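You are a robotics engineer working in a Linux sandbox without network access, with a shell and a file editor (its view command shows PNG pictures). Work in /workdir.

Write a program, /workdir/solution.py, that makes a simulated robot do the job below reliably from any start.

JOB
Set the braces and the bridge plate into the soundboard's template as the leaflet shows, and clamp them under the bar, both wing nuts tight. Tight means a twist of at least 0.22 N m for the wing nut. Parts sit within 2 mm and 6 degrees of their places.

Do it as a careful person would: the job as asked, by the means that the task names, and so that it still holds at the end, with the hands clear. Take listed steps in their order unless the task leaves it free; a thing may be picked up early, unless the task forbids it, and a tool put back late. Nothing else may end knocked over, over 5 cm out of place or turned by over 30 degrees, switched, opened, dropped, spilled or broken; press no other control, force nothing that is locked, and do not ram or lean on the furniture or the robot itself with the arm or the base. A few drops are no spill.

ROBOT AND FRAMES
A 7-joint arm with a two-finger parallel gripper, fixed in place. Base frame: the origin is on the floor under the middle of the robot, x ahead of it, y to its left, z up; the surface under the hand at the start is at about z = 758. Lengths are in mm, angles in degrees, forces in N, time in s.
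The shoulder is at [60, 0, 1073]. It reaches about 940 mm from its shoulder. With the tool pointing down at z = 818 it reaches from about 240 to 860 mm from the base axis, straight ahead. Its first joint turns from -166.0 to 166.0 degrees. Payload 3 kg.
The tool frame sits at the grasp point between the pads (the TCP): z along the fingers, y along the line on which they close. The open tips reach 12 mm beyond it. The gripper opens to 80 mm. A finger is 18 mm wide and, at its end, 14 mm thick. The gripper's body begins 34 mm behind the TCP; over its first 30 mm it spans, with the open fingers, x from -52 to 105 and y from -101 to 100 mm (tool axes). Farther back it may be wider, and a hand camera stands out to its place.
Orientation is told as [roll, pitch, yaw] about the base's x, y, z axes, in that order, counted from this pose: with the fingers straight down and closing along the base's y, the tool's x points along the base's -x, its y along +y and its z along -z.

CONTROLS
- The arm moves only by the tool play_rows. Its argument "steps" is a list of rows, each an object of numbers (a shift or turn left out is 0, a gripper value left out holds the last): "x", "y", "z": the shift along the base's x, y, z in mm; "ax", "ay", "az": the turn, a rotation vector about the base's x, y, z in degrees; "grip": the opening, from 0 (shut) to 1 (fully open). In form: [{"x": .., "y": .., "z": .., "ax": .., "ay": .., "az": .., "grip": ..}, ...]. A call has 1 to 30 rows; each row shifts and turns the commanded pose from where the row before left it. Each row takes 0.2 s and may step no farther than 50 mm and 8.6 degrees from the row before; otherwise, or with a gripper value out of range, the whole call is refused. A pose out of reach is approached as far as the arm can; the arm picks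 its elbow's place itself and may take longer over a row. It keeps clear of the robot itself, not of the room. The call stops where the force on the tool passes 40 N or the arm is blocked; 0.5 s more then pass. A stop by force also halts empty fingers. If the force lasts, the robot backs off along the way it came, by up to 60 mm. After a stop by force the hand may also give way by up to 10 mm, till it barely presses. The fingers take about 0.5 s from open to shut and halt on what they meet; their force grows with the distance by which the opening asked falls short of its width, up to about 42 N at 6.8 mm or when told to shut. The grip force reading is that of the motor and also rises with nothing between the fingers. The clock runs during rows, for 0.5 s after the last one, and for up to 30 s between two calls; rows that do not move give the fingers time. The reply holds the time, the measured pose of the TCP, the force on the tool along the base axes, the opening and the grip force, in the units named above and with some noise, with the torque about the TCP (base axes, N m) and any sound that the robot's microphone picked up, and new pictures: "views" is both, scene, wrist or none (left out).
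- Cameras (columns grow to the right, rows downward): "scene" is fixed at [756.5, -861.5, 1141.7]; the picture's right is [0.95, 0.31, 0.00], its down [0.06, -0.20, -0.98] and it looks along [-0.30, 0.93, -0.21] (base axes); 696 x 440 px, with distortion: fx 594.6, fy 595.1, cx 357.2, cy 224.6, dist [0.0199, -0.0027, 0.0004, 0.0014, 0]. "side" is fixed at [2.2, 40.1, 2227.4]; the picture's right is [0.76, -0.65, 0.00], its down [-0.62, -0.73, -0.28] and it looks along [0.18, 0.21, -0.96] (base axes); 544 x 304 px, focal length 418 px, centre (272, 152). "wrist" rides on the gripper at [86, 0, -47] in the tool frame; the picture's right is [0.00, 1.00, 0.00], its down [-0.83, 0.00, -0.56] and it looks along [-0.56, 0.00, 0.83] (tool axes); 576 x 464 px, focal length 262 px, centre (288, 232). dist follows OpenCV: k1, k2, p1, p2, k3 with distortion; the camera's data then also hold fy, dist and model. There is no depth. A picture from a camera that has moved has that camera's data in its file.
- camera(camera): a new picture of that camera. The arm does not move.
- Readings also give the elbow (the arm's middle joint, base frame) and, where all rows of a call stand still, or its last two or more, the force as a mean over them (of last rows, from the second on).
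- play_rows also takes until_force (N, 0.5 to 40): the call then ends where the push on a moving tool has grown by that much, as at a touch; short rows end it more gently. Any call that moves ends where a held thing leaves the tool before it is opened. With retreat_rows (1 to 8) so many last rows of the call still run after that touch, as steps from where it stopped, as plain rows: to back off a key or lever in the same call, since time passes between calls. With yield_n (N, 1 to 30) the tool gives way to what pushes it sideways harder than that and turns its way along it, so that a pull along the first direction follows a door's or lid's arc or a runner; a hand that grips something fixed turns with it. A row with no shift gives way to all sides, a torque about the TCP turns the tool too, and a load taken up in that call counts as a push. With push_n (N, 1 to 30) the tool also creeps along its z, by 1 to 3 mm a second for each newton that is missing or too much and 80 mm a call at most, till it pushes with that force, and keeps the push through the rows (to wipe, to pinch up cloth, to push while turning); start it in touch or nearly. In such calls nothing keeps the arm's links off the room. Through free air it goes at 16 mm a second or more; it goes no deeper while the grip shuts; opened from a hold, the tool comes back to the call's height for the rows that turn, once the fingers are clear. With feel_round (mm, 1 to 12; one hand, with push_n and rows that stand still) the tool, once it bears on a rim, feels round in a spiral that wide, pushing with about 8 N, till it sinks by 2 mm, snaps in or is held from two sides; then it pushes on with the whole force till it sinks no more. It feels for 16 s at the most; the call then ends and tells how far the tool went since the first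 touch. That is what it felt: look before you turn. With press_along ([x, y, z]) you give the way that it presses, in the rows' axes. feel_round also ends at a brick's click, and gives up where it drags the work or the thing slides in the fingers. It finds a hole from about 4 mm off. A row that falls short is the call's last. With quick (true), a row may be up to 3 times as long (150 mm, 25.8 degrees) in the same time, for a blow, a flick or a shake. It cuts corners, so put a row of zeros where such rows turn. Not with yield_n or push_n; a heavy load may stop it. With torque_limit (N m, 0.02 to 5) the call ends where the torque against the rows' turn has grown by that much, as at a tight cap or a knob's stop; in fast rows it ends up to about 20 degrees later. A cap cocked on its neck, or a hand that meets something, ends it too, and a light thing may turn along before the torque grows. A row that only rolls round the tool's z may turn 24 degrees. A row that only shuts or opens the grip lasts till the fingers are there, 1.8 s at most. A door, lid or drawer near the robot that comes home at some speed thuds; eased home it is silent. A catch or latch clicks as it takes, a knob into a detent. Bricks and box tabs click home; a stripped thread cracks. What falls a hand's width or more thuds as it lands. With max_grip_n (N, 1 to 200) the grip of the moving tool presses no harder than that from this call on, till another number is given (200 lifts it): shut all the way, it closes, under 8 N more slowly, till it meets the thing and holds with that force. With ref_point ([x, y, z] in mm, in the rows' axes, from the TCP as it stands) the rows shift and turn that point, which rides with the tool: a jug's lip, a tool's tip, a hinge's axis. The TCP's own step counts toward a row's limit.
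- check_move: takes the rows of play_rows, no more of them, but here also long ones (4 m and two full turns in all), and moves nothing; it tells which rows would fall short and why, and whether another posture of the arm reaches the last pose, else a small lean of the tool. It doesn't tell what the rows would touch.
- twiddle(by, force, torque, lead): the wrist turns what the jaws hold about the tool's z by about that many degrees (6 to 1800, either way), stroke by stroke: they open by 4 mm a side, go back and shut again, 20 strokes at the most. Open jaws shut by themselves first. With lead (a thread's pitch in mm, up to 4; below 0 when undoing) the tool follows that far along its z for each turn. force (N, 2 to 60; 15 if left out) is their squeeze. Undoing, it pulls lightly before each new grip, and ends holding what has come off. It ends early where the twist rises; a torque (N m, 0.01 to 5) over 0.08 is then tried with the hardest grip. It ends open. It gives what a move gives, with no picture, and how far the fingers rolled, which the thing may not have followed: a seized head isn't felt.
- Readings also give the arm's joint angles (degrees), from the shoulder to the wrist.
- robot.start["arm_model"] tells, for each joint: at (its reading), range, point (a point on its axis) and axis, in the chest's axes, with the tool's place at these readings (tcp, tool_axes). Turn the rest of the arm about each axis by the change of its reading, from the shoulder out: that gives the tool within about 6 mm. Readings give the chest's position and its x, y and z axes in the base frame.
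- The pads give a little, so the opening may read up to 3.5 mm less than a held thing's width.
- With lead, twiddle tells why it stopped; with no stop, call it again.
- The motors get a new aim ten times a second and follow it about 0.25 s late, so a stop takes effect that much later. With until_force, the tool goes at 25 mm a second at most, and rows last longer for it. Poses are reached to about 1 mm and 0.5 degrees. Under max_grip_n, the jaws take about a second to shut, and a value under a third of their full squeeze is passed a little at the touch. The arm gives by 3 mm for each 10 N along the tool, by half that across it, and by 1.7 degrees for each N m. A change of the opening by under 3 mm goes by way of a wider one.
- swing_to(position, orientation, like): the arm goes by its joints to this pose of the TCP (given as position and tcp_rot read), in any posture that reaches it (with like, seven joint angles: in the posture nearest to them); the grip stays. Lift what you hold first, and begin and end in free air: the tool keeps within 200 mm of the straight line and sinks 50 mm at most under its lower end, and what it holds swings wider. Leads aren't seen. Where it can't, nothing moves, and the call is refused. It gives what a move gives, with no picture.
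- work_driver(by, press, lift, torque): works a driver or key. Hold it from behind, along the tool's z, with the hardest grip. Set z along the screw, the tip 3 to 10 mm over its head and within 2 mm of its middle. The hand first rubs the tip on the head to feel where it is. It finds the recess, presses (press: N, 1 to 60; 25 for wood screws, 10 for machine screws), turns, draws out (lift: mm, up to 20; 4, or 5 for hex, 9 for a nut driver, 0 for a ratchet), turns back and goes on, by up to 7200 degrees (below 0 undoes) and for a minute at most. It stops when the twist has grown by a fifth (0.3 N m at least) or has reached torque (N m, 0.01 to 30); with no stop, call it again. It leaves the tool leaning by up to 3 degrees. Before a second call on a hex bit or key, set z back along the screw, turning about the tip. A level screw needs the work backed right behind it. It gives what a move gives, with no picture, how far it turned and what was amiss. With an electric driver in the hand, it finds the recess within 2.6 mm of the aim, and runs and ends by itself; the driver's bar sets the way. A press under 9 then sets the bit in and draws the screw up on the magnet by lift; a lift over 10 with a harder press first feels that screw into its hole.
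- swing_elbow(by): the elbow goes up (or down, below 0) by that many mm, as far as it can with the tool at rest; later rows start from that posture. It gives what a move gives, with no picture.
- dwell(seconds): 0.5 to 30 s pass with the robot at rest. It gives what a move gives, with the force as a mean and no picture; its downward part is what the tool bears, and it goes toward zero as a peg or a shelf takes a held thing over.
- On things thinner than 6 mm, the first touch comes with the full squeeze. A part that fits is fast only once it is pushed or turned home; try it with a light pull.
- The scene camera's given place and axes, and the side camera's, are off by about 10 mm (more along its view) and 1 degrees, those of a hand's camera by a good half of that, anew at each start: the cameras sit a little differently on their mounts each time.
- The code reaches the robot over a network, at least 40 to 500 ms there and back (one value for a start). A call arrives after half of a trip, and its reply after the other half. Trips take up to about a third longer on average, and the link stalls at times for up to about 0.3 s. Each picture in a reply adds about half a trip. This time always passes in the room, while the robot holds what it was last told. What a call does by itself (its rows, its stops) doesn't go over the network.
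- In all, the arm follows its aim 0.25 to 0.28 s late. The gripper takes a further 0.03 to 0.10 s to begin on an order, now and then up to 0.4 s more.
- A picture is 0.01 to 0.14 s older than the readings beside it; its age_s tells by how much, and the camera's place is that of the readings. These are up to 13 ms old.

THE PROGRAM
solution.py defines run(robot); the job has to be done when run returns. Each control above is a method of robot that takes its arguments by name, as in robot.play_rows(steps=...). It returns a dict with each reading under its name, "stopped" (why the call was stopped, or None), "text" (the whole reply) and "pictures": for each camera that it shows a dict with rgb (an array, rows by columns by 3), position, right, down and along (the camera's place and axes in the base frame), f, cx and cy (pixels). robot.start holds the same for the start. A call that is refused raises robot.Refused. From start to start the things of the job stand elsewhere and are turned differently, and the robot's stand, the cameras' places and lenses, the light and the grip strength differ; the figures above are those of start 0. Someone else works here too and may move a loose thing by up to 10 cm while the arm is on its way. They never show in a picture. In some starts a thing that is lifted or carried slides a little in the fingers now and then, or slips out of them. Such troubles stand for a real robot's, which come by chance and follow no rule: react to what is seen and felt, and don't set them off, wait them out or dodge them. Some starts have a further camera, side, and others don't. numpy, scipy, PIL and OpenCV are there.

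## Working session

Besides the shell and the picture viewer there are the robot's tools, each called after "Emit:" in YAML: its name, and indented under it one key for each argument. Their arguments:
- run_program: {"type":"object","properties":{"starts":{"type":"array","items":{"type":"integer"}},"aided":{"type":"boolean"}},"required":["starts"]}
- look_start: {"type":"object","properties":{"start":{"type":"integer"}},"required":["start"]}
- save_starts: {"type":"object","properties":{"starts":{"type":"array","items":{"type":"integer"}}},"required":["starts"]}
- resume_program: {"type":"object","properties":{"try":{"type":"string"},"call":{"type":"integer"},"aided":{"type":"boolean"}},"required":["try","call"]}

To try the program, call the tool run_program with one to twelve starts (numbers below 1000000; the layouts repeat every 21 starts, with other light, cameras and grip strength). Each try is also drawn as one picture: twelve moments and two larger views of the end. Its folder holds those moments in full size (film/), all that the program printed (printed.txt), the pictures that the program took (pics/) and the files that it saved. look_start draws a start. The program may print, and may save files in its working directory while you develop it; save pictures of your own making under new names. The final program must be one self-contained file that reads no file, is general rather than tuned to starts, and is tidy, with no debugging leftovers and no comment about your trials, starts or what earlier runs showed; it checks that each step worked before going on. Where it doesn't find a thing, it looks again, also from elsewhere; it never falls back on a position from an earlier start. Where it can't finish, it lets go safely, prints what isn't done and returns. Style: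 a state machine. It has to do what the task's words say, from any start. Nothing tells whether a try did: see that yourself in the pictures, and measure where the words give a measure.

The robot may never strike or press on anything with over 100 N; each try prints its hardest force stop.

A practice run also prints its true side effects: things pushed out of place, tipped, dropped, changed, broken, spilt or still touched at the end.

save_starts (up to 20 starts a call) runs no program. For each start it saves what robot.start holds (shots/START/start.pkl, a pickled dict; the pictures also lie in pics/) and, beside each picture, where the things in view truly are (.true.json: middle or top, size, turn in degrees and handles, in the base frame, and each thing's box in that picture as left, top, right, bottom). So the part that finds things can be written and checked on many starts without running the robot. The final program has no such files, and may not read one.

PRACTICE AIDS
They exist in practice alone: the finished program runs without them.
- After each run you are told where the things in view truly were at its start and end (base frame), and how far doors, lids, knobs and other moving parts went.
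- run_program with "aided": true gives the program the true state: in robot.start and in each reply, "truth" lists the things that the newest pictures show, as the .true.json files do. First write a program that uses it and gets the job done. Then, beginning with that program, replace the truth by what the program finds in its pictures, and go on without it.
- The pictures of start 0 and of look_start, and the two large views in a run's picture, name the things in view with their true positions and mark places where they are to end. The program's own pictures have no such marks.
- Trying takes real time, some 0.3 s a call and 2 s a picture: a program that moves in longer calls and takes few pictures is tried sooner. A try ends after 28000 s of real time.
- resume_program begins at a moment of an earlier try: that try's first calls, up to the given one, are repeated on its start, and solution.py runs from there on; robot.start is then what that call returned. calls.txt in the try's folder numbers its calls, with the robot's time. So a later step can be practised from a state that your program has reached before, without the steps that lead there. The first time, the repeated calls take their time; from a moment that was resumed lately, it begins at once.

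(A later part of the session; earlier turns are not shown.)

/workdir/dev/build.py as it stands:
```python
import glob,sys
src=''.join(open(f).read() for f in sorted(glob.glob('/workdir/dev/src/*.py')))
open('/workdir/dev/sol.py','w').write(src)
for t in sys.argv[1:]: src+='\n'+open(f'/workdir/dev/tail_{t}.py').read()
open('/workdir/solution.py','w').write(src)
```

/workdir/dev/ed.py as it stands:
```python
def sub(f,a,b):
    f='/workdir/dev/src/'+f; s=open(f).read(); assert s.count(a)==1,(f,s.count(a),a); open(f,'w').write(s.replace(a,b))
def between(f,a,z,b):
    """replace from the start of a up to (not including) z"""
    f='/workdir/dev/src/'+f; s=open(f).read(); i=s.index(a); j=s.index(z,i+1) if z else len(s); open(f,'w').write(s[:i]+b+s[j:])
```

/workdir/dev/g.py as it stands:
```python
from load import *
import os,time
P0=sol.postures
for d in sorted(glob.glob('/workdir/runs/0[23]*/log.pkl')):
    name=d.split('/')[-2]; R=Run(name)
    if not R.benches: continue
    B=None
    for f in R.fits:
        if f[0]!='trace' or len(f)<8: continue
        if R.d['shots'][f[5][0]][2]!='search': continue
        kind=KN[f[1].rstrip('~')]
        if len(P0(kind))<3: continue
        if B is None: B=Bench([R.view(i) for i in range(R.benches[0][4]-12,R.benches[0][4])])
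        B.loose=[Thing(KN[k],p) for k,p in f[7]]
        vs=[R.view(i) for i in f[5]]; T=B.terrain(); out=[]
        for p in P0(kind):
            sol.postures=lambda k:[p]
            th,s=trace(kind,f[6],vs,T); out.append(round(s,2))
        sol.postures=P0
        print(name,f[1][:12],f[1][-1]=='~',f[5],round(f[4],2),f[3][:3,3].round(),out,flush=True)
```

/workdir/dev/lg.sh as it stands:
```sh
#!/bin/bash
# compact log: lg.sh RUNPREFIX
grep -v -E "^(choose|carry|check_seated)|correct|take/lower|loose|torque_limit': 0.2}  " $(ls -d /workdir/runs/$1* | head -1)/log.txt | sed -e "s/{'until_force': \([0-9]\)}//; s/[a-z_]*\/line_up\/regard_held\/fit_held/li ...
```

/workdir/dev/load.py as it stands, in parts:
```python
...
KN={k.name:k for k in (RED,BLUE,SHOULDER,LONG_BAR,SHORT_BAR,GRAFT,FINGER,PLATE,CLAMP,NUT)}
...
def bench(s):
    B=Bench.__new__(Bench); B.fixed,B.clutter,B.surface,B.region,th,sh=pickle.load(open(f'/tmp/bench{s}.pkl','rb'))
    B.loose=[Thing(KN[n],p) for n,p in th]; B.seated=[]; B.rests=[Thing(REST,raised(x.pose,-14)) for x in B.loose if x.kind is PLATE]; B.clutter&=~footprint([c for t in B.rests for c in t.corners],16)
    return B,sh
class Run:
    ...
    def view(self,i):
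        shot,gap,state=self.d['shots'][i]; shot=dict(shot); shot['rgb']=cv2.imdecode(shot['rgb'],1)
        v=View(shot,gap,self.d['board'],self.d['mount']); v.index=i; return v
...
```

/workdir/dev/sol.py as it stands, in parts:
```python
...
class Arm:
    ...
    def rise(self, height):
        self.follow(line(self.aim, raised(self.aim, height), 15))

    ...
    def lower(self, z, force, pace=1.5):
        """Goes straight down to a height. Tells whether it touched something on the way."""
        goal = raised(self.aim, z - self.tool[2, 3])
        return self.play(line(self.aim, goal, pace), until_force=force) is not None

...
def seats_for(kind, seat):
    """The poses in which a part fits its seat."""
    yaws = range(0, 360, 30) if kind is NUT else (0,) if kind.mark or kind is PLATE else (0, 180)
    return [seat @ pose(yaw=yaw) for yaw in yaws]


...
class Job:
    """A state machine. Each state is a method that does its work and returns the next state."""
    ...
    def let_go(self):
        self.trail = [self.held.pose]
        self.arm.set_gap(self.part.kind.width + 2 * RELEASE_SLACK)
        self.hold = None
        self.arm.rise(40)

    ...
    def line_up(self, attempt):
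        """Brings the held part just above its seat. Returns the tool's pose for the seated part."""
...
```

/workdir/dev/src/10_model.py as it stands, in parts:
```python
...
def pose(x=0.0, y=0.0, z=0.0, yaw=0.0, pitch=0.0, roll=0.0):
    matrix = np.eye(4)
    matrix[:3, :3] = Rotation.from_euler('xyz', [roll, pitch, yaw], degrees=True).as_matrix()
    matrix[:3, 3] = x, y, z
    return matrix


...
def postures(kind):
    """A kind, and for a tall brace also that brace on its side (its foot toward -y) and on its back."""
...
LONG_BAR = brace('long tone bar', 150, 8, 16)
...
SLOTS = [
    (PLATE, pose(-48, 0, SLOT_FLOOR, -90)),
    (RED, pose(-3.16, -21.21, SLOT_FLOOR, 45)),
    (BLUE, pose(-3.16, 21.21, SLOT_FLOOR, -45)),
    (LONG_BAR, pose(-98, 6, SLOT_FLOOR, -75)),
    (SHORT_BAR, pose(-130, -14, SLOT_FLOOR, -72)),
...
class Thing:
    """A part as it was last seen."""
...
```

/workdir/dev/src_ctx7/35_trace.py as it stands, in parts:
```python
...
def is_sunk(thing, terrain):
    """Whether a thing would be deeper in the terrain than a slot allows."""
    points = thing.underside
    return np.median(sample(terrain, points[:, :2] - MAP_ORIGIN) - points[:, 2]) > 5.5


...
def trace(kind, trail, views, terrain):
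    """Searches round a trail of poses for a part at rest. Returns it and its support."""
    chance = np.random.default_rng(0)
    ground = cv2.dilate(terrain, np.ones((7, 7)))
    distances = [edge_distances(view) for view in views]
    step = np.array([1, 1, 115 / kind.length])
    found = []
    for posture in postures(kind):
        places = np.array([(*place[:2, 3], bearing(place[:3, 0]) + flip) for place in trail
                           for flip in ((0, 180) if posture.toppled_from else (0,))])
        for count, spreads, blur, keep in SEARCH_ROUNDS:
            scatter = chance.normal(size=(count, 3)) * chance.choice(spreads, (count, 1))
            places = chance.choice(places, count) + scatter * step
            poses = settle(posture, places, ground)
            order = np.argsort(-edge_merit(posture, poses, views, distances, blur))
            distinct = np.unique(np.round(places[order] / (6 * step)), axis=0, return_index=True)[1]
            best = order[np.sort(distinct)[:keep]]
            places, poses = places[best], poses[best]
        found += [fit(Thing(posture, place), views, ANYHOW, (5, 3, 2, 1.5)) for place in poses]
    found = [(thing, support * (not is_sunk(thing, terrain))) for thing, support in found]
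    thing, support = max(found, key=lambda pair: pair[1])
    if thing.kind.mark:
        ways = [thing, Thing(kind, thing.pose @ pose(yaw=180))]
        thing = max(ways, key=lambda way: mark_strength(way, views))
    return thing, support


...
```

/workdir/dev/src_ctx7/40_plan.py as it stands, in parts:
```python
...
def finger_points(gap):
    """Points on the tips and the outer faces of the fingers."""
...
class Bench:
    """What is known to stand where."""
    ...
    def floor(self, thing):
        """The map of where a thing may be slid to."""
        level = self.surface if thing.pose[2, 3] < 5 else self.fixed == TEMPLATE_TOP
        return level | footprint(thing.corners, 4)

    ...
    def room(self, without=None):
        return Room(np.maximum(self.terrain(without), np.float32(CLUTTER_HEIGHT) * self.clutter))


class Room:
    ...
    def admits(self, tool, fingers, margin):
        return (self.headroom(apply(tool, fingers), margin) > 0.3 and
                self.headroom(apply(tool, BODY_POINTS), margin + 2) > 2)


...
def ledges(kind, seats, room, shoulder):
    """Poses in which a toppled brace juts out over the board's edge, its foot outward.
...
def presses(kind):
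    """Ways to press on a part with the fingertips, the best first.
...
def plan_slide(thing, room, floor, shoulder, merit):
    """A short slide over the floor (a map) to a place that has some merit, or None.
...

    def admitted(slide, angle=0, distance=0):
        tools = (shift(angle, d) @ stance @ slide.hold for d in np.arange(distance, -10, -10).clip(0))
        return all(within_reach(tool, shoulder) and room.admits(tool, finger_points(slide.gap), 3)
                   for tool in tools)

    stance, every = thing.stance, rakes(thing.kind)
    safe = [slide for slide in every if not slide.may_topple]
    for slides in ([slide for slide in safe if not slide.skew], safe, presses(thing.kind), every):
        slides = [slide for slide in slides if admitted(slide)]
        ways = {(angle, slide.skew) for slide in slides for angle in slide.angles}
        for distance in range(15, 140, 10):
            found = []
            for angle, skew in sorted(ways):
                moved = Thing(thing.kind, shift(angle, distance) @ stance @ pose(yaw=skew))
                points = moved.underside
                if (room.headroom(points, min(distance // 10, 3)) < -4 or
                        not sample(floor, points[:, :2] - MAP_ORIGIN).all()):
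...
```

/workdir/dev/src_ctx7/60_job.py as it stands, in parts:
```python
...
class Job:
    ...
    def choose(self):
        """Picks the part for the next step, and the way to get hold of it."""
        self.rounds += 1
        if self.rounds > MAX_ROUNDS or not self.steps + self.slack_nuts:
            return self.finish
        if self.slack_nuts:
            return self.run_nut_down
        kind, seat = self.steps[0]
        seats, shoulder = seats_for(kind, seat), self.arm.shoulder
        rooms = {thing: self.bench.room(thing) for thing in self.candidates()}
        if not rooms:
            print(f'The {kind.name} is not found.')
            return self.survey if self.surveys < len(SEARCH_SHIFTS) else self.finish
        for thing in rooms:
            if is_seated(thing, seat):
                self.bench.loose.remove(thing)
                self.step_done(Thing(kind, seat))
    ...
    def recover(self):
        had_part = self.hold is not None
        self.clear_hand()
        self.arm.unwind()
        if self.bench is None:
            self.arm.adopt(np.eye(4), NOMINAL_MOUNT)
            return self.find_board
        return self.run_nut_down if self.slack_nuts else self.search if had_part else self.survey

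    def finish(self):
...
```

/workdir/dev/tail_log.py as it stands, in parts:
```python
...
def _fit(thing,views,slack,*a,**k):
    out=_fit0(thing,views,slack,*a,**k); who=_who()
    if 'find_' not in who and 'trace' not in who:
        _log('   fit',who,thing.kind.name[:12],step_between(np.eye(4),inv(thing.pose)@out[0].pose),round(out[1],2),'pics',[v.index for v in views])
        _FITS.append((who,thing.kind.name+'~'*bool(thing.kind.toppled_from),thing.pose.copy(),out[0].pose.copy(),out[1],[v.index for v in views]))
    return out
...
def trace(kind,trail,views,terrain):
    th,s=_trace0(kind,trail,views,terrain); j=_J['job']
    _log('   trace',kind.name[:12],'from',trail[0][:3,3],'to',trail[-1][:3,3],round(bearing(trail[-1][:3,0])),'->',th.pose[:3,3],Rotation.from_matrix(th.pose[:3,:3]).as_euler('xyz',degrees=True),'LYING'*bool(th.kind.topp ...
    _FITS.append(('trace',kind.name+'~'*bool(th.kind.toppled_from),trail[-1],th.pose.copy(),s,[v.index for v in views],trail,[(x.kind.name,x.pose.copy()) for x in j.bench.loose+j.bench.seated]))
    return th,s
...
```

```bash
cd /workdir && python3 - <<'E'
import sys; sys.path.insert(0,'dev')
from ed import *
sub('35_trace.py','''    found = [(thing, support * (not is_sunk(thing, terrain))) for thing, support in found]
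''','''    found = [(thing, support * (thing.pose[2, 2] > 0.7 and not is_sunk(thing, terrain)))
             for thing, support in found]
''')
sub('60_job.py','''        return self.run_nut_down if self.slack_nuts else self.search if had_part else self.survey
''','''        if self.slack_nuts:
            return self.run_nut_down
        return self.search if self.trail and (had_part or self.setbacks % 2 == 0) else self.survey
''')
E
sed -i "s/kind.name+'~'\*bool(th.kind.toppled_from)/kind.name+'~'*postures(kind).index(th.kind)/; s/'LYING'\*bool(th.kind.toppled_from)/('','LYING','ON BACK')[postures(kind).index(th.kind)]/; s/thing.kind.name+'~'\*bool(thing.kind.toppled_from)/thing.kind.name+'~'*postures(thing.kind.toppled_from or thing.kind).index(thing.kind)/" dev/tail_log.py
python3 dev/build.py log; cd dev; sed -i "s#runs/0\[23\]\*#runs/'+sys.argv[1]+'*#" g.py; timeout 500 python3 g.py 030; cat tail_x10.py tail_stop.py; ls tail_*
```

```text
030_start0 blue-marked  False [22, 23, 24] 0.19 [-4. 17. 32.] [0.19, 0.19, 0.14]
030_start0 blue-marked  False [26, 27, 28] 0.91 [-284.   15.   -0.] [0.91, 0.27, 0.54]
030_start0 red-marked c True [33, 34, 35] 0.63 [  1. -26.  22.] [0.41, 0.62, 0.17]
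030_start0 red-marked c False [48, 49, 50] 0.85 [ -3. -21.  20.] [0.85, 0.25, 0.2]
030_start7 blue-marked  False [20, 21, 22] 0.53 [-275.  106.    2.] [0.53, 0.35, 0.89]
030_start7 blue-marked  False [24, 25, 26] 0.41 [-289.  111.   -0.] [0.41, 0.24, 0.9]
030_start7 blue-marked  False [38, 39, 40] 0.35 [-286.  119.    1.] [0.35, 0.1, 0.94]
030_start7 blue-marked  False [52, 53, 54] 0.35 [-285.  121.    0.] [0.35, 0.1, 0.78]
030_start7 blue-marked  False [66, 67, 68] 0.35 [-286.  118.    1.] [0.35, 0.31, 0.91]
# force a bad first grip on blue; stop after blue
_holds=holds; _first=[True]
def holds(kind):
    if kind is BLUE and _first[0]: return [(h,0.0) for h,c in _holds(kind) if -85<h[0,3]<-68 and h[2,2]<-0.999 and h[2,3]<19]
    return _holds(kind)
_seat=Job.seat
def seat(self):
    if self.part.kind is BLUE: _first[0]=False
    return _seat(self)
Job.seat=seat
_choose=Job.choose
def choose(self):
    if self.steps[0][0] is LONG_BAR: return None
    return _choose(self)
Job.choose=choose
tail_lib.py
tail_log.py
tail_p.py
tail_stop.py
tail_survey.py
tail_x1.py
tail_x10.py
tail_x2.py
tail_x3.py
tail_x4.py
tail_x5.py
tail_x6.py
tail_x6b.py
tail_x7.py
tail_x8.py
tail_x9.py
```

```bash
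cd /workdir && python3 dev/build.py log stop x10 && python3 -c "import solution" ; rm -f log.txt joints.txt; cat dev/tail_stop.py; grep -n "" runs/030_start7/calls.txt | sed -n '60,100p' | cut -c1-120
```

```text
_choose=Job.choose
def choose(self):
    if self.steps[0][0] is LONG_BAR: return None
    return _choose(self)
Job.choose=choose
60:60 126.2 s play_rows
61:61 128.6 s play_rows
62:62 129.5 s swing_elbow
63:63 130.5 s play_rows
64:64 133.1 s play_rows
65:65 134.1 s swing_elbow
66:66 135.0 s play_rows
67:67 139.8 s play_rows
68:68 141.2 s swing_elbow
69:69 142.0 s play_rows
70:70 143.6 s play_rows
71:71 144.9 s play_rows
72:72 145.9 s play_rows
73:73 147.4 s play_rows
74:74 148.5 s play_rows
75:75 149.6 s play_rows
76:76 150.5 s play_rows
77:77 155.3 s play_rows
78:78 156.8 s play_rows
79:79 159.7 s play_rows
80:80 160.5 s play_rows
81:81 162.6 s play_rows
82:82 163.5 s play_rows
83:83 165.7 s play_rows
84:84 166.6 s play_rows
85:85 177.3 s play_rows
86:86 178.2 s play_rows
87:87 179.4 s play_rows
88:88 180.7 s play_rows
89:89 181.8 s play_rows
90:90 183.2 s play_rows
91:91 184.3 s play_rows
92:92 186.0 s play_rows
93:93 186.9 s play_rows
94:94 188.2 s play_rows
95:95 192.5 s play_rows
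96:96 193.6 s swing_elbow
97:97 194.5 s play_rows
98:98 196.9 s play_rows
99:99 198.1 s swing_elbow
100:100 199.0 s play_rows
```

Emit:
run_program:
  starts: [7]

```text
start 7: the program ran to its end; ended at 224 s after 96 calls; force stops 0; side effects: none; picture: runs/031_start7/film.png
truly, at the start (base frame, mm): red-marked cross brace middle [293.0, 635.0, 748.0], turned -121.0 degrees; blue-marked cross brace middle [276.0, 766.0, 748.0], turned 64.0 degrees; wide shoulder brace middle [89.0, 657.0, 748.0], turned -51.0 degrees; long tone bar middle [189.0, 836.0, 748.0], turned 23.0 degrees; short tone bar middle [435.0, 207.0, 748.0], turned 138.0 degrees; finger brace middle [780.0, 38.0, 746.0], turned 125.0 degrees; finger brace middle [648.0, 17.0, 746.0], turned -135.0 degrees; finger brace middle [715.0, 206.0, 746.0], turned 7.0 degrees; finger brace middle [621.0, 92.0, 746.0], turned 74.0 degrees; flat neck graft middle [739.0, 135.0, 744.0], turned 42.0 degrees; bridge plate middle [775.0, 283.0, 756.0], turned 52.0 degrees; clamp bar middle [382.0, 325.0, 749.0], turned -45.0 degrees; wing nut middle [823.0, 309.0, 750.0], turned -35.0 degrees; wing nut middle [672.0, 275.0, 750.0], turned 68.0 degrees
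truly, at the end (base frame, mm): red-marked cross brace middle [481.0, 444.0, 768.0], turned 0.0 degrees; blue-marked cross brace middle [511.0, 474.0, 768.0], turned -90.0 degrees; wide shoulder brace middle [89.0, 657.0, 748.0], turned -51.0 degrees; long tone bar middle [189.0, 836.0, 748.0], turned 23.0 degrees; short tone bar middle [435.0, 207.0, 748.0], turned 138.0 degrees; finger brace middle [780.0, 38.0, 746.0], turned 125.0 degrees; finger brace middle [648.0, 17.0, 746.0], turned -135.0 degrees; finger brace middle [715.0, 206.0, 746.0], turned 7.0 degrees; finger brace middle [621.0, 92.0, 746.0], turned 74.0 degrees; flat neck graft middle [739.0, 135.0, 744.0], turned 42.0 degrees; bridge plate middle [465.0, 490.0, 763.0], turned -45.0 degrees; clamp bar middle [382.0, 325.0, 749.0], turned -45.0 degrees; wing nut middle [823.0, 309.0, 750.0], turned -35.0 degrees; wing nut middle [672.0, 275.0, 750.0], turned 68.0 degrees; leaflet middle [721.0, 652.0, 873.0], turned -53.0 degrees; bridge plate rest middle [775.0, 283.0, 747.0], turned -38.0 degrees
Not done: long tone bar, short tone bar, finger brace, finger brace, finger brace, finger brace, flat neck graft, wide shoulder brace, clamp bar, wing nut, wing nut
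```

```bash
cd /workdir && cat > dev/tail_x11.py <<'E'
# put braces on their backs on purpose, then let the program recover them
_init=Job.__init__
def __init__(self,robot):
    _init(self,robot); self.steps=[SLOTS[4],SLOTS[5],SLOTS[10],SLOTS[3]]; self.spoil=True; self.n=0
Job.__init__=__init__
_ledges=ledges; _seats_for=seats_for; _pg=plan_grasp
def plan_grasp(thing,seats,room,shoulder,limit=np.inf):
    j=_J['job']
    if j.spoil and thing in j.bench.loose:
        if thing.kind is postures(j.steps[0][0])[2] or j.n>6: j.spoil=False
        else:
            L=postures(j.steps[0][0])[1]; ways=_ledges(L,_seats_for(*j.steps[0]),room,shoulder)
            seats=[w@pose(yaw=180)@pose(y=1.5*(thing.kind is L)) for w in ways]
    return _pg(thing,seats,room,shoulder,limit)
_seat=Job.seat
def seat(self):
    if not self.spoil: return _seat(self)
    self.arm.lower(self.line_up(0)[2, 3] - 3, 3); self.arm.rise(1); self.let_go(); self.n+=1
    self.trail=[self.grasp.seat@pose(0,9,-18)]; self.rounds=0
    return self.search
Job.seat=seat
_su=Job.stand_up
def stand_up(self): return seat(self) if self.spoil else _su(self)
Job.stand_up=stand_up
_done=Job.step_done
def step_done(self,thing): _done(self,thing); self.spoil=True; self.n=0
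Job.step_done=step_done
_choose=Job.choose
def choose(self):
    if self.steps[0][0] is LONG_BAR: return None
    return _choose(self)
Job.choose=choose
E
python3 dev/build.py log x11
```

```text
(no output)
```

Emit:
run_program:
  starts: [5]

```text
start 5: the program ran to its end; ended at 1076 s after 511 calls; force stops 0; side effects: none; picture: runs/032_start5/film.png
truly, at the start (base frame, mm): red-marked cross brace middle [702.0, 397.0, 748.0], turned -7.0 degrees; blue-marked cross brace middle [515.0, 440.0, 748.0], turned 0.0 degrees; wide shoulder brace middle [394.0, 480.0, 748.0], turned -5.0 degrees; long tone bar middle [390.0, 534.0, 748.0], turned 13.0 degrees; short tone bar middle [668.0, -264.0, 748.0], turned 140.0 degrees; finger brace middle [540.0, -362.0, 746.0], turned -109.0 degrees; finger brace middle [473.0, -375.0, 746.0], turned 95.0 degrees; finger brace middle [426.0, -382.0, 746.0], turned -61.0 degrees; finger brace middle [550.0, -216.0, 746.0], turned -95.0 degrees; flat neck graft middle [398.0, -276.0, 744.0], turned -43.0 degrees; bridge plate middle [481.0, -253.0, 756.0], turned 3.0 degrees; clamp bar middle [348.0, 0.0, 749.0], turned 85.0 degrees; wing nut middle [572.0, -158.0, 750.0], turned 81.0 degrees; wing nut middle [308.0, -283.0, 750.0], turned 118.0 degrees; bridge plate rest middle [481.0, -253.0, 747.0], turned -87.0 degrees
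truly, at the end (base frame, mm): red-marked cross brace middle [702.0, 397.0, 748.0], turned -7.0 degrees; blue-marked cross brace middle [515.0, 440.0, 748.0], turned 0.0 degrees; wide shoulder brace middle [525.0, -6.0, 768.0], turned 0.0 degrees; long tone bar middle [390.0, 534.0, 748.0], turned 13.0 degrees; short tone bar middle [511.0, 250.0, 768.0], turned -162.0 degrees; finger brace middle [618.0, 150.0, 767.0], turned -45.0 degrees; finger brace middle [395.0, -109.0, 746.0], turned 180.0 degrees; finger brace middle [426.0, -382.0, 746.0], turned -61.0 degrees; finger brace middle [550.0, -216.0, 746.0], turned -95.0 degrees; flat neck graft middle [398.0, -276.0, 744.0], turned -43.0 degrees; bridge plate middle [481.0, -253.0, 756.0], turned 3.0 degrees; clamp bar middle [348.0, 0.0, 749.0], turned 85.0 degrees; wing nut middle [572.0, -158.0, 750.0], turned 81.0 degrees; wing nut middle [308.0, -283.0, 750.0], turned 118.0 degrees; bridge plate rest middle [481.0, -253.0, 747.0], turned -87.0 degrees; leaflet middle [838.0, 82.0, 873.0], turned -92.0 degrees
choose: the hand has no room at the finger brace
take: the wide shoulder brace is not where it was
Not done: long tone bar
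```

```bash
cd /workdir && dev/lg.sh 032_start5 | grep -E "trace|part |TROUBLE|^(stand|slide|seat|survey)" | grep -v "to \[.* 170 " | sed -e 's/from .* ->/->/' | cut -c1-140
```

```text
survey short tone bar t 21.8 pic 6
 part [384.03 141.53 0. ] 50 grasp (([ 0. , 0. , 17.7]), 0, ([0., 0.]), 20, (0.0)) 
 trace short tone b -> [-211.3 -151.4 -0.13] [ -2.48 0.22 177.08] LYING 0.68 pics [14, 15, 16]
 part [-211.3 -151.4 -0.13] 177 grasp None slide (0.0, 0.0, ([0., 0.]), ([-14.77, -2.59])) cpu 5
slide_clear short tone bar t 115.2 pic 17
 trace short tone b -> [-225.12 -152.98 -0.22] [ -1.59 0.22 177.06] LYING 0.82 pics [18, 19, 20]
 part [-225.12 -152.98 -0.22] 177 grasp (([15. , 0. , 14.2]), 0, ([0., 0.]), 24, (4.9)) 
 trace short tone b -> [-211.72 -163.38 -0.69] [-2.46 0.2 -9.71] LYING 0.71 pics [22, 23, 24]
 part [-211.72 -163.38 -0.69] -10 grasp None slide (0.0, 0.0, ([0., 0.]), ([ -5.76, -13.85])) cpu 5
slide_clear short tone bar t 198.4 pic 25
 trace short tone b -> [-216.18 -176.25 -0.35] [-0.86 0.11 -9.67] LYING 0.92 pics [26, 27, 28]
 part [-216.18 -176.25 -0.35] -10 grasp (([ 5. , 0. , 14.2]), 180, ([0., 0.]), 28, (2.3)) 
 trace short tone b -> [233.93 124.95 -0.05] [ -1.01 -0.02 -87.66] ON BACK 0.81 pics [30, 31, 32]
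 part [233.93 124.95 -0.05] -88 grasp None slide (0.0, 0.0, ([0., 0.]), ([ 2.74, 14.75])) cpu 3
slide_clear short tone bar t 289.8 pic 33
 trace short tone b -> [235.78 139.18 -0.35] [ 0.93 0.09 92.33] ON BACK 0.91 pics [34, 35, 36]
 part [235.78 139.18 -0.35] 92 grasp (([11.64, 0. , 16.21]), 0, ([ 0., -16.]), 14, (10.9)) 
stand_up short tone bar t 348.8 pic 38
 trace short tone b -> [253.37 128.22 -0.19] [-1.97 0.12 96.36] LYING 0.89 pics [38, 39, 40]
 part [253.37 128.22 -0.19] 96 grasp (([ 0. , 0. , 14.2]), 0, ([0., 0.]), 22, (8.0)) 
stand_up short tone bar t 388.4 pic 42
 trace short tone b -> [236.58 125.88 -0.38] [ -1.78 0.17 -90.34] LYING 0.79 pics [42, 43, 44]
 part [236.58 125.88 -0.38] -90 grasp None slide (0.0, 0.0, ([0., 0.]), ([ 3.42, 14.6 ])) cpu 4
slide_clear short tone bar t 406.6 pic 45
 trace short tone b -> [239.67 139.75 -0.35] [ -1.27 0.14 -90.28] LYING 0.73 pics [46, 47, 48]
 part [239.67 139.75 -0.35] -90 grasp (([-15. , 0. , 14.2]), 180, ([0., 0.]), 24, (4.9)) 
stand_up short tone bar t 475.2 pic 50
 trace short tone b -> [-208.39 -151.72 -0.43] [ 0.43 -0.2 1.25] 0.77 pics [50, 51, 52]
 part [-208.39 -151.72 -0.43] 1 grasp (([-35. , 0. , 17.7]), 180, ([0., 0.]), 20, (3.8)) 
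seat short tone bar t 521.4 pic 54
 part [495.19 -53.01 0. ] 4 grasp (([ 0. , 0. , 17.7]), 0, ([0., 0.]), 19, (0.5)) 
 trace finger brace -> [-209.47 -183.39 -0.39] [-2.35 1.04 -0.56] LYING 0.74 pics [57, 58, 59]
 part [-209.47 -183.39 -0.39] -1 grasp (([ 0. , 0. , 14.2]), 180, ([0., 0.]), 25, (3.0)) 
 trace finger brace -> [ 228.2 -130.04 -0.09] [ 2.15 -0.03 89.47] ON BACK 0.54 pics [61, 62, 63]
 TROUBLE the hand has no room at the finger brace
survey finger brace t 649.8 pic 64
 part [482.67 13.23 0. ] -19 grasp (([ 0. , 0. , 17.7]), 180, ([0., 0.]), 19, (0.5)) 
seat finger brace t 726.2 pic 76
 part [-359.97 -130.12 0. ] 85 grasp (([ 0. , 0. , 17.7]), 0, ([0., 0.]), 24, (0.0)) 
 trace wide shoulde -> [-210.72 -158.91 -0.09] [ -0.76 0.05 178.56] LYING 0.72 pics [79, 80, 81]
 part [-210.72 -158.91 -0.09] 179 grasp (([30. , 0. , 14.2]), 0, ([0., 0.]), 28, (1.8)) 
 trace wide shoulde -> [-208.39 -154.36 -0.21] [ 0.62 -0.01 1.49] ON BACK 0.86 pics [83, 84, 85]
 part [-208.39 -154.36 -0.21] 1 grasp (([-35. , 0. , 14.2]), 180, ([0., 0.]), 24, (2.1)) 
stand_up wide shoulder brace t 861.0 pic 87
 trace wide shoulde -> [-209.69 -207.1 -0.56] [-2.02 0.13 -3.47] LYING 0.87 pics [87, 88, 89]
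 part [-209.69 -207.1 -0.56] -3 grasp (([ 0. , 0. , 14.2]), 180, ([0., 0.]), 28, (0.0)) 
 TROUBLE the wide shoulder brace is not where it was
survey wide shoulder brace t 895.1 pic 91
 trace wide shoulde -> [-256.83 -247. -0.7 ] [ 4.79 12.44 -178.94] LYING 0.08 pics [95, 98, 101]
 trace wide shoulde -> [-299.75 -171.41 -0.31] [-0.74 0.1 -3.48] LYING 0.84 pics [102, 103, 104]
 part [-299.75 -171.41 -0.31] -3 grasp (([ 0. , 0. , 14.2]), 180, ([0., 0.]), 28, (0.0)) 
stand_up wide shoulder brace t 1015.9 pic 106
 trace wide shoulde -> [-211.14 -151.11 -0.2 ] [ 0.53 -0.08 2.11] 0.74 pics [106, 107, 108]
 part [-211.14 -151.11 -0.2 ] 2 grasp (([-30. , 0. , 17.7]), 180, ([0., 0.]), 24, (1.8)) 
seat wide shoulder brace t 1060.3 pic 110
```

```bash
cd /workdir && python3 - <<'E'
import sys; sys.path.insert(0,'dev')
from ed import *
sub('40_plan.py','''room.admits(tool, finger_points(slide.gap), 3)
''','''room.admits(tool, finger_points(slide.gap), margin)
''')
sub('40_plan.py','''    for slides in ([slide for slide in safe if not slide.skew], safe, presses(thing.kind), every):
''','''    square = [slide for slide in safe if not slide.skew]
    for slides, margin in ((square, 3), (safe, 3), (presses(thing.kind), 3), (every, 3), (presses(thing.kind), 1)):
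''')
E
python3 dev/build.py log; cd dev; python3 - <<'E'
from load import *
R=Run('032_start5'); f=[f for f in R.fits if f[0]=='trace' and f[5]==[61,62,63]][0]
B=Bench([R.view(i) for i in range(R.benches[0][4]-12,R.benches[0][4])]); B.loose=[Thing(KN[k],p) for k,p in f[7]]
t=Thing(KN[f[1]],f[3]); room=B.room(); sh=R.d['shoulder']; goals=ledges(t.kind,seats_for(*SLOTS[5]),room,sh)
def ease(m):
    g=plan_grasp(m,goals,room,sh,12); return g and 13-g.cost
s=plan_slide(t,room,B.floor(t),sh,ease); print(s and (s[0].hold.round(1),s[1][:2,3]))
E
```

```text
(array([[-0. , -1. ,  0. ,  0. ],
       [-1. ,  0. ,  0. , -8. ],
       [ 0. ,  0. , -1. , 25.2],
       [ 0. ,  0. ,  0. ,  1. ]]), array([  5.33827136, -24.42340801]))
```

Emit:
run_program:
  starts: [21,26,27,29,30]

```text
start 21: the program ran to its end; ended at 952 s after 496 calls; force stops 0; side effects: none; picture: runs/033_start21/film.png
truly, at the start (base frame, mm): red-marked cross brace middle [50.0, 692.0, 748.0], turned 46.0 degrees; blue-marked cross brace middle [96.0, 667.0, 748.0], turned 44.0 degrees; wide shoulder brace middle [-124.0, 664.0, 748.0], turned 97.0 degrees; long tone bar middle [70.0, 820.0, 748.0], turned 24.0 degrees; short tone bar middle [456.0, 236.0, 748.0], turned 22.0 degrees; finger brace middle [688.0, 307.0, 746.0], turned -51.0 degrees; finger brace middle [491.0, 25.0, 746.0], turned 92.0 degrees; finger brace middle [309.0, 169.0, 746.0], turned -50.0 degrees; finger brace middle [472.0, 167.0, 746.0], turned 54.0 degrees; flat neck graft middle [647.0, 97.0, 744.0], turned -51.0 degrees; bridge plate middle [565.0, 300.0, 756.0], turned 66.0 degrees; clamp bar middle [80.0, 389.0, 749.0], turned -49.0 degrees; wing nut middle [434.0, 92.0, 750.0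], turned 133.0 degrees; wing nut middle [668.0, 483.0, 750.0], turned 128.0 degrees; bridge plate rest middle [565.0, 300.0, 747.0], turned -24.0 degrees
truly, at the end (base frame, mm): red-marked cross brace middle [270.0, 444.0, 768.0], turned 0.0 degrees; blue-marked cross brace middle [300.0, 474.0, 768.0], turned -90.0 degrees; wide shoulder brace middle [376.0, 367.0, 768.0], turned 45.0 degrees; long tone bar middle [222.0, 529.0, 768.0], turned -120.0 degrees; short tone bar middle [184.0, 539.0, 768.0], turned 63.0 degrees; finger brace middle [330.0, 504.0, 767.0], turned 0.0 degrees; finger brace middle [239.0, 412.0, 767.0], turned 91.0 degrees; finger brace middle [330.0, 543.0, 767.0], turned 0.0 degrees; finger brace middle [200.0, 412.0, 767.0], turned 90.0 degrees; flat neck graft middle [395.0, 348.0, 765.0], turned 45.0 degrees; bridge plate middle [252.0, 490.0, 763.0], turned -45.0 degrees; clamp bar middle [287.0, 457.0, 785.0], turned -45.0 degrees; wing nut middle [144.0, 599.0, 804.0], turned -10.0 degrees; wing nut middle [429.0, 313.0, 804.0], turned 140.0 degrees; bridge plate rest middle [565.0, 300.0, 747.0], turned -24.0 degrees

start 26: the program ran to its end; ended at 1066 s after 537 calls; force stops 0; side effects: none; picture: runs/033_start26/film.png
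truly, at the start (base frame, mm): red-marked cross brace middle [702.0, 397.0, 748.0], turned -7.0 degrees; blue-marked cross brace middle [515.0, 440.0, 748.0], turned 0.0 degrees; wide shoulder brace middle [394.0, 480.0, 748.0], turned -5.0 degrees; long tone bar middle [390.0, 534.0, 748.0], turned 13.0 degrees; short tone bar middle [668.0, -264.0, 748.0], turned 140.0 degrees; finger brace middle [540.0, -362.0, 746.0], turned -109.0 degrees; finger brace middle [473.0, -375.0, 746.0], turned 95.0 degrees; finger brace middle [426.0, -382.0, 746.0], turned -61.0 degrees; finger brace middle [550.0, -216.0, 746.0], turned -95.0 degrees; flat neck graft middle [398.0, -276.0, 744.0], turned -43.0 degrees; bridge plate middle [481.0, -253.0, 756.0], turned 3.0 degrees; clamp bar middle [348.0, 0.0, 749.0], turned 85.0 degrees; wing nut middle [572.0, -158.0, 750.0], turned 81.0 degrees; wing nut middle [308.0, -283.0, 750.0], turned 118.0 degrees; leaflet middle [838.0, 82.0, 873.0], turned -92.0 degrees; bridge plate rest middle [481.0, -253.0, 747.0], turned -87.0 degrees
truly, at the end (base frame, mm): red-marked cross brace middle [504.0, 123.0, 768.0], turned -45.0 degrees; blue-marked cross brace middle [546.0, 123.0, 768.0], turned -135.0 degrees; wide shoulder brace middle [525.0, -6.0, 768.0], turned 0.0 degrees; long tone bar middle [531.0, 218.0, 768.0], turned -165.0 degrees; short tone bar middle [511.0, 250.0, 768.0], turned -162.0 degrees; finger brace middle [617.0, 151.0, 767.0], turned -45.0 degrees; finger brace middle [461.0, 122.0, 767.0], turned -135.0 degrees; finger brace middle [432.0, 150.0, 767.0], turned 45.0 degrees; finger brace middle [589.0, 123.0, 767.0], turned -44.0 degrees; flat neck graft middle [525.0, -33.0, 765.0], turned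 0.0 degrees; bridge plate middle [525.0, 168.0, 763.0], turned -90.0 degrees; clamp bar middle [525.0, 119.0, 785.0], turned 90.0 degrees; wing nut middle [525.0, -82.0, 804.0], turned 47.0 degrees; wing nut middle [525.0, 322.0, 804.0], turned -57.0 degrees
take: the finger brace is not where it was

start 27: the program ran to its end; ended at 1067 s after 555 calls; force stops 0; side effects: none; picture: runs/033_start27/film.png
truly, at the start (base frame, mm): red-marked cross brace middle [670.0, -154.0, 748.0], turned -43.0 degrees; blue-marked cross brace middle [682.0, -102.0, 748.0], turned 137.0 degrees; wide shoulder brace middle [734.0, -107.0, 748.0], turned -47.0 degrees; long tone bar middle [717.0, 30.0, 748.0], turned -178.0 degrees; short tone bar middle [126.0, -457.0, 748.0], turned -90.0 degrees; finger brace middle [254.0, -277.0, 746.0], turned -74.0 degrees; finger brace middle [160.0, -372.0, 746.0], turned 91.0 degrees; finger brace middle [138.0, -559.0, 746.0], turned -153.0 degrees; finger brace middle [1.0, -626.0, 746.0], turned -90.0 degrees; flat neck graft middle [181.0, -627.0, 744.0], turned -160.0 degrees; bridge plate middle [297.0, -708.0, 756.0], turned -19.0 degrees; clamp bar middle [430.0, -106.0, 749.0], turned 40.0 degrees; wing nut middle [285.0, -572.0, 750.0], turned 61.0 degrees; wing nut middle [233.0, -670.0, 750.0], turned -171.0 degrees; bridge plate rest middle [297.0, -708.0, 747.0], turned -109.0 degrees
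truly, at the end (base frame, mm): red-marked cross brace middle [443.0, -340.0, 768.0], turned -90.0 degrees; blue-marked cross brace middle [473.0, -370.0, 768.0], turned 180.0 degrees; wide shoulder brace middle [367.0, -446.0, 768.0], turned -45.0 degrees; long tone bar middle [529.0, -292.0, 768.0], turned 150.0 degrees; short tone bar middle [538.0, -255.0, 768.0], turned -27.0 degrees; finger brace middle [413.0, -310.0, 767.0], turned 0.0 degrees; finger brace middle [503.0, -401.0, 767.0], turned 90.0 degrees; finger brace middle [543.0, -400.0, 767.0], turned -90.0 degrees; finger brace middle [412.0, -270.0, 767.0], turned 0.0 degrees; flat neck graft middle [348.0, -465.0, 765.0], turned 135.0 degrees; bridge plate middle [489.0, -323.0, 763.0], turned -136.0 degrees; clamp bar middle [455.0, -357.0, 785.0], turned 45.0 degrees; wing nut middle [599.0, -214.0, 804.0], turned 69.0 degrees; wing nut middle [313.0, -500.0, 804.0], turned -169.0 degrees; leaflet middle [698.0, -495.0, 873.0], turned -134.0 degrees
The bridge plate is not found.
The flat neck graft is not found.
The clamp bar is not found.

start 29: the program ran to its end; ended at 960 s after 514 calls; force stops 0; side effects: none; picture: runs/033_start29/film.png
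truly, at the start (base frame, mm): red-marked cross brace middle [172.0, 613.0, 748.0], turned -140.0 degrees; blue-marked cross brace middle [135.0, 646.0, 748.0], turned 39.0 degrees; wide shoulder brace middle [158.0, 801.0, 748.0], turned -164.0 degrees; long tone bar middle [20.0, 741.0, 748.0], turned 102.0 degrees; short tone bar middle [564.0, 168.0, 748.0], turned 135.0 degrees; finger brace middle [698.0, 172.0, 746.0], turned -79.0 degrees; finger brace middle [714.0, 383.0, 746.0], turned -115.0 degrees; finger brace middle [656.0, 92.0, 746.0], turned -23.0 degrees; finger brace middle [524.0, 103.0, 746.0], turned -152.0 degrees; flat neck graft middle [581.0, 42.0, 744.0], turned 20.0 degrees; bridge plate middle [609.0, 260.0, 756.0], turned 34.0 degrees; clamp bar middle [233.0, 322.0, 749.0], turned -44.0 degrees; wing nut middle [786.0, 240.0, 750.0], turned 26.0 degrees; wing nut middle [418.0, 139.0, 750.0], turned 124.0 degrees; bridge plate rest middle [609.0, 260.0, 747.0], turned -56.0 degrees; tone knob middle [661.0, -60.0, 749.0], turned -45.0 degrees
truly, at the end (base frame, mm): red-marked cross brace middle [340.0, 443.0, 768.0], turned 0.0 degrees; blue-marked cross brace middle [370.0, 474.0, 768.0], turned -90.0 degrees; wide shoulder brace middle [446.0, 367.0, 768.0], turned 45.0 degrees; long tone bar middle [292.0, 530.0, 768.0], turned 60.0 degrees; short tone bar middle [255.0, 538.0, 768.0], turned -117.0 degrees; finger brace middle [400.0, 543.0, 767.0], turned 0.0 degrees; finger brace middle [310.0, 413.0, 767.0], turned -90.0 degrees; finger brace middle [401.0, 503.0, 767.0], turned 0.0 degrees; finger brace middle [270.0, 412.0, 767.0], turned -89.0 degrees; flat neck graft middle [465.0, 347.0, 765.0], turned 45.0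 degrees; bridge plate middle [323.0, 490.0, 763.0], turned -45.0 degrees; clamp bar middle [358.0, 456.0, 785.0], turned -45.0 degrees; wing nut middle [500.0, 313.0, 804.0], turned 134.0 degrees; wing nut middle [214.0, 599.0, 804.0], turned 165.0 degrees; bridge plate rest middle [609.0, 260.0, 747.0], turned -56.0 degrees; leaflet middle [574.0, 655.0, 873.0], turned -55.0 degrees

start 30: the program ran to its end; ended at 1105 s after 567 calls; force stops 0; side effects: none; picture: runs/033_start30/film.png
truly, at the start (base frame, mm): red-marked cross brace middle [183.0, 468.0, 748.0], turned -130.0 degrees; blue-marked cross brace middle [145.0, 488.0, 748.0], turned 47.0 degrees; wide shoulder brace middle [167.0, 582.0, 748.0], turned 46.0 degrees; long tone bar middle [36.0, 514.0, 748.0], turned 38.0 degrees; short tone bar middle [621.0, 82.0, 748.0], turned 54.0 degrees; finger brace middle [525.0, 62.0, 746.0], turned -178.0 degrees; finger brace middle [708.0, 324.0, 746.0], turned 6.0 degrees; finger brace middle [625.0, 175.0, 746.0], turned 26.0 degrees; finger brace middle [579.0, -84.0, 746.0], turned 137.0 degrees; flat neck graft middle [732.0, 14.0, 744.0], turned -131.0 degrees; bridge plate middle [752.0, 161.0, 756.0], turned 55.0 degrees; clamp bar middle [325.0, 158.0, 749.0], turned -42.0 degrees; wing nut middle [784.0, -49.0, 750.0], turned 158.0 degrees; wing nut middle [621.0, -132.0, 750.0], turned -61.0 degrees
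truly, at the end (base frame, mm): red-marked cross brace middle [411.0, 302.0, 768.0], turned 0.0 degrees; blue-marked cross brace middle [441.0, 332.0, 768.0], turned -90.0 degrees; wide shoulder brace middle [518.0, 226.0, 768.0], turned -135.0 degrees; long tone bar middle [363.0, 388.0, 768.0], turned 60.0 degrees; short tone bar middle [326.0, 396.0, 768.0], turned 63.0 degrees; finger brace middle [471.0, 362.0, 767.0], turned 180.0 degrees; finger brace middle [341.0, 270.0, 767.0], turned 90.0 degrees; finger brace middle [381.0, 271.0, 767.0], turned 90.0 degrees; finger brace middle [471.0, 402.0, 767.0], turned -180.0 degrees; flat neck graft middle [536.0, 206.0, 765.0], turned -135.0 degrees; bridge plate middle [394.0, 348.0, 763.0], turned -45.0 degrees; clamp bar middle [428.0, 315.0, 785.0], turned -45.0 degrees; wing nut middle [571.0, 172.0, 804.0], turned -61.0 degrees; wing nut middle [285.0, 457.0, 804.0], turned -28.0 degrees
The flat neck graft is not found.
```

```bash
cd /workdir; python3 dev/health.py 033 | grep -v "to \[.* 170 "; dev/lg.sh 033_start27 | grep -B12 -A3 "^survey" | grep -v "to \[.* 170 " | cut -c1-150 | head -70
```

```text
033_start21 {} short 0 |j3| 42.2 j7 -138.4 71.4 j6 -4.2
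   seated: min support (0.64, 'clamp') max off (0.96, 'clamp') hover (0.33, 'wing') feels []
033_start26 {'survey': 2, 'recover': 1} short 0 |j3| 152.4 j7 -173.4 66.9 j6 8.3
   seated: min support (0.67, 'clamp') max off (0.84, 'flat') hover (0.0, 'finger') feels []
    TROUBLE the finger brace is not where it was
033_start27 {'search': 2, 'survey': 4} short 0 |j3| 29.7 j7 -137.2 58.8 j6 -0.8
   seated: min support (0.65, 'clamp') max off (1.0, 'blue-marked') hover (0.19, 'wing') feels []
    trace bridge plate from [360.17 135.08 13.12] to [360.17 135.08 13.12] 26 -> [364.15 143.56 -1.05] [ 3.59 1.64 25.53] 0.22 pics [13, 14, 15]
    trace flat neck gr from [385.27 -3.91 -0.21] to [385.27 -3.91 -0.21] -25 -> [385.14 -4.05 -0.55] [ 0. 0.22 -25.26] 0.95 pics [65, 66, 67]
033_start29 {} short 0 |j3| 40.0 j7 -133.5 67.8 j6 2.0
   seated: min support (0.65, 'clamp') max off (0.97, 'clamp') hover (0.21, 'wing') feels [['blue-marked', 2]]
033_start30 {'slide_clear': 2, 'search': 4, 'survey': 2} short 0 |j3| 48.8 j7 -151.2 60.3 j6 -6.6
   seated: min support (0.64, 'clamp') max off (1.36, 'finger') hover (0.3, 'wing') feels []
    trace finger brace from [-2.53 63.5 20.09] to [-2.53 63.5 20.09] 45 -> [-2.29 63.84 20.01] [ 0.47 0.8 44.99] 0.71 pics [34, 35, 36]
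    trace finger brace from [191.02 204.67 0. ] to [202.74 195.3 0. ] 51 -> [204.71 194. -0.49] [ 0.58 0.07 51.42] 0.95 pics [38, 39, 40]
    trace finger brace from [238.35 41.08 0. ] to [248.79 51.85 0. ] 72 -> [247.8 52.32 -0.46] [ 0.72 -0.06 71.43] 0.93 pics [45, 46, 47]
    trace flat neck gr from [427.61 2.41 -0.89] to [427.61 2.41 -0.89] 94 -> [427.64 2.56 -0.46] [ 0.31 -0.05 94.28] 0.95 pics [62, 63, 64]
find_board bridge plate t 0.0 pic 1
calibrate bridge plate t 0.0 pic 1
survey bridge plate t 17.0 pic 6
--
search bridge plate t 39.7 pic 13
 trace bridge plate from [360.17 135.08 13.12] to [360.17 135.08 13.12] 26 -> [364.15 143.56 -1.05] [ 3.59 1.64 25.53] 0.22 pics [13, 14, 15]
survey bridge plate t 81.2 pic 16
 part [360.22 134.36 14. ] 26 grasp (([-5. , 0. , 14.2]), 180, ([0., 0.]), 36, (5.5)) 
take bridge plate t 123.5 pic 27
 fit take/hover bridge plate [ 1.18 0.44 0. 0. 0. -0.13] 0.69 pics [27]
--
 fit take/hover finger brace [-0.34 -0.33 0. 0. 0. 0.05] 0.85 pics [48]
 play take/come_down/lower [ 0.93 0.04 -0.62 -0.26 -0.25 0.21] F [ 0.57 0.42 -1.1 ] gap 19.0
seat finger brace t 441.0 pic 49
 play seat/push_in/lower in row 7: TOUCH [ 0.21 0.49 -0.5 -0.27 0.03 0.35] F [-0.5 -1.2 -0.2] gap 6.0
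 fit check_seated finger brace [-0.08 -0.48 -0.18 -0.13 -0.13 0.27] 0.89 pics [49, 50]
 part [ 86.08 -199.75 0. ] -119 grasp (([ 0. , 0. , 17.7]), 180, ([0., 0.]), 19, (0.5)) 
take finger brace t 453.2 pic 51
 fit take/hover finger brace [ 0.11 -0.21 0. 0. 0. -0.15] 0.74 pics [51]
 play take/come_down/lower [-0.4 -0.2 0.68 -0.05 -0.13 -0.15] F [-0.49 1.2 -0.6 ] gap 18.6
seat finger brace t 473.2 pic 52
 play seat/push_in/lower in row 7: TOUCH [-0.42 0.26 0.4 0.03 0.03 -0.06] F [-0.28 1.27 0. ] gap 6.2
 fit check_seated finger brace [-0.46 -0.28 -0.37 -0.23 0.2 0.13] 0.91 pics [52, 53]
survey flat neck graft t 485.4 pic 54
--
 fit take/hover flat neck gr [ 0.34 0.13 0. -0. 0. -0.01] 0.9 pics [68]
 play take/come_down/lower [-0.93 0.92 -0.15 0.1 -0.04 0.18] F [ 0.71 0.71 -1.1 ] gap 29.9
seat flat neck graft t 590.0 pic 69
 play seat/push_in/lower in row 7: TOUCH [ 0.13 0.3 -0.69 0.01 0.02 -0.09] F [ 0. 0.57 -0.3 ] gap 16.9
 fit check_seated flat neck gr [ 0.33 -0.26 -0.47 0.32 0.06 -0.04] 0.93 pics [69, 70]
 part [-373.6 20.24 0. ] 88 grasp (([ 0. , 0. , 22.7]), 0, ([0., 0.]), 24, (2.5)) 
take wide shoulder brace t 602.6 pic 71
 fit take/hover wide shoulde [ 0.13 -0. 0. 0. 0. 0.03] 0.8 pics [71]
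 play take/come_down/lower [ 0.68 0.3 -0.35 -0.22 -0.04 -0.01] F [ 0.49 -0.5 -1.4 ] gap 24.3
seat wide shoulder brace t 624.5 pic 72
 play seat/push_in/lower in row 7: TOUCH [-0.04 -0.21 -0.4 0.18 0.16 0.08] F [-0.21 0.21 0.5 ] gap 10.8
 fit check_seated wide shoulde [ 0.21 0.46 -0.11 0.11 -0.05 0.06] 0.93 pics [72, 73]
survey clamp bar t 638.4 pic 74
inspect clamp bar t 680.8 pic 85
 fit inspect wide shoulde [ 0.52 -0.14 -0.62 -2.51 -0.04 0.09] 0.95 pics [87, 86, 85]
 fit inspect flat neck gr [-0.02 0.02 -0.58 -2.3 -0.17 0.07] 0.95 pics [87, 86, 85]
```

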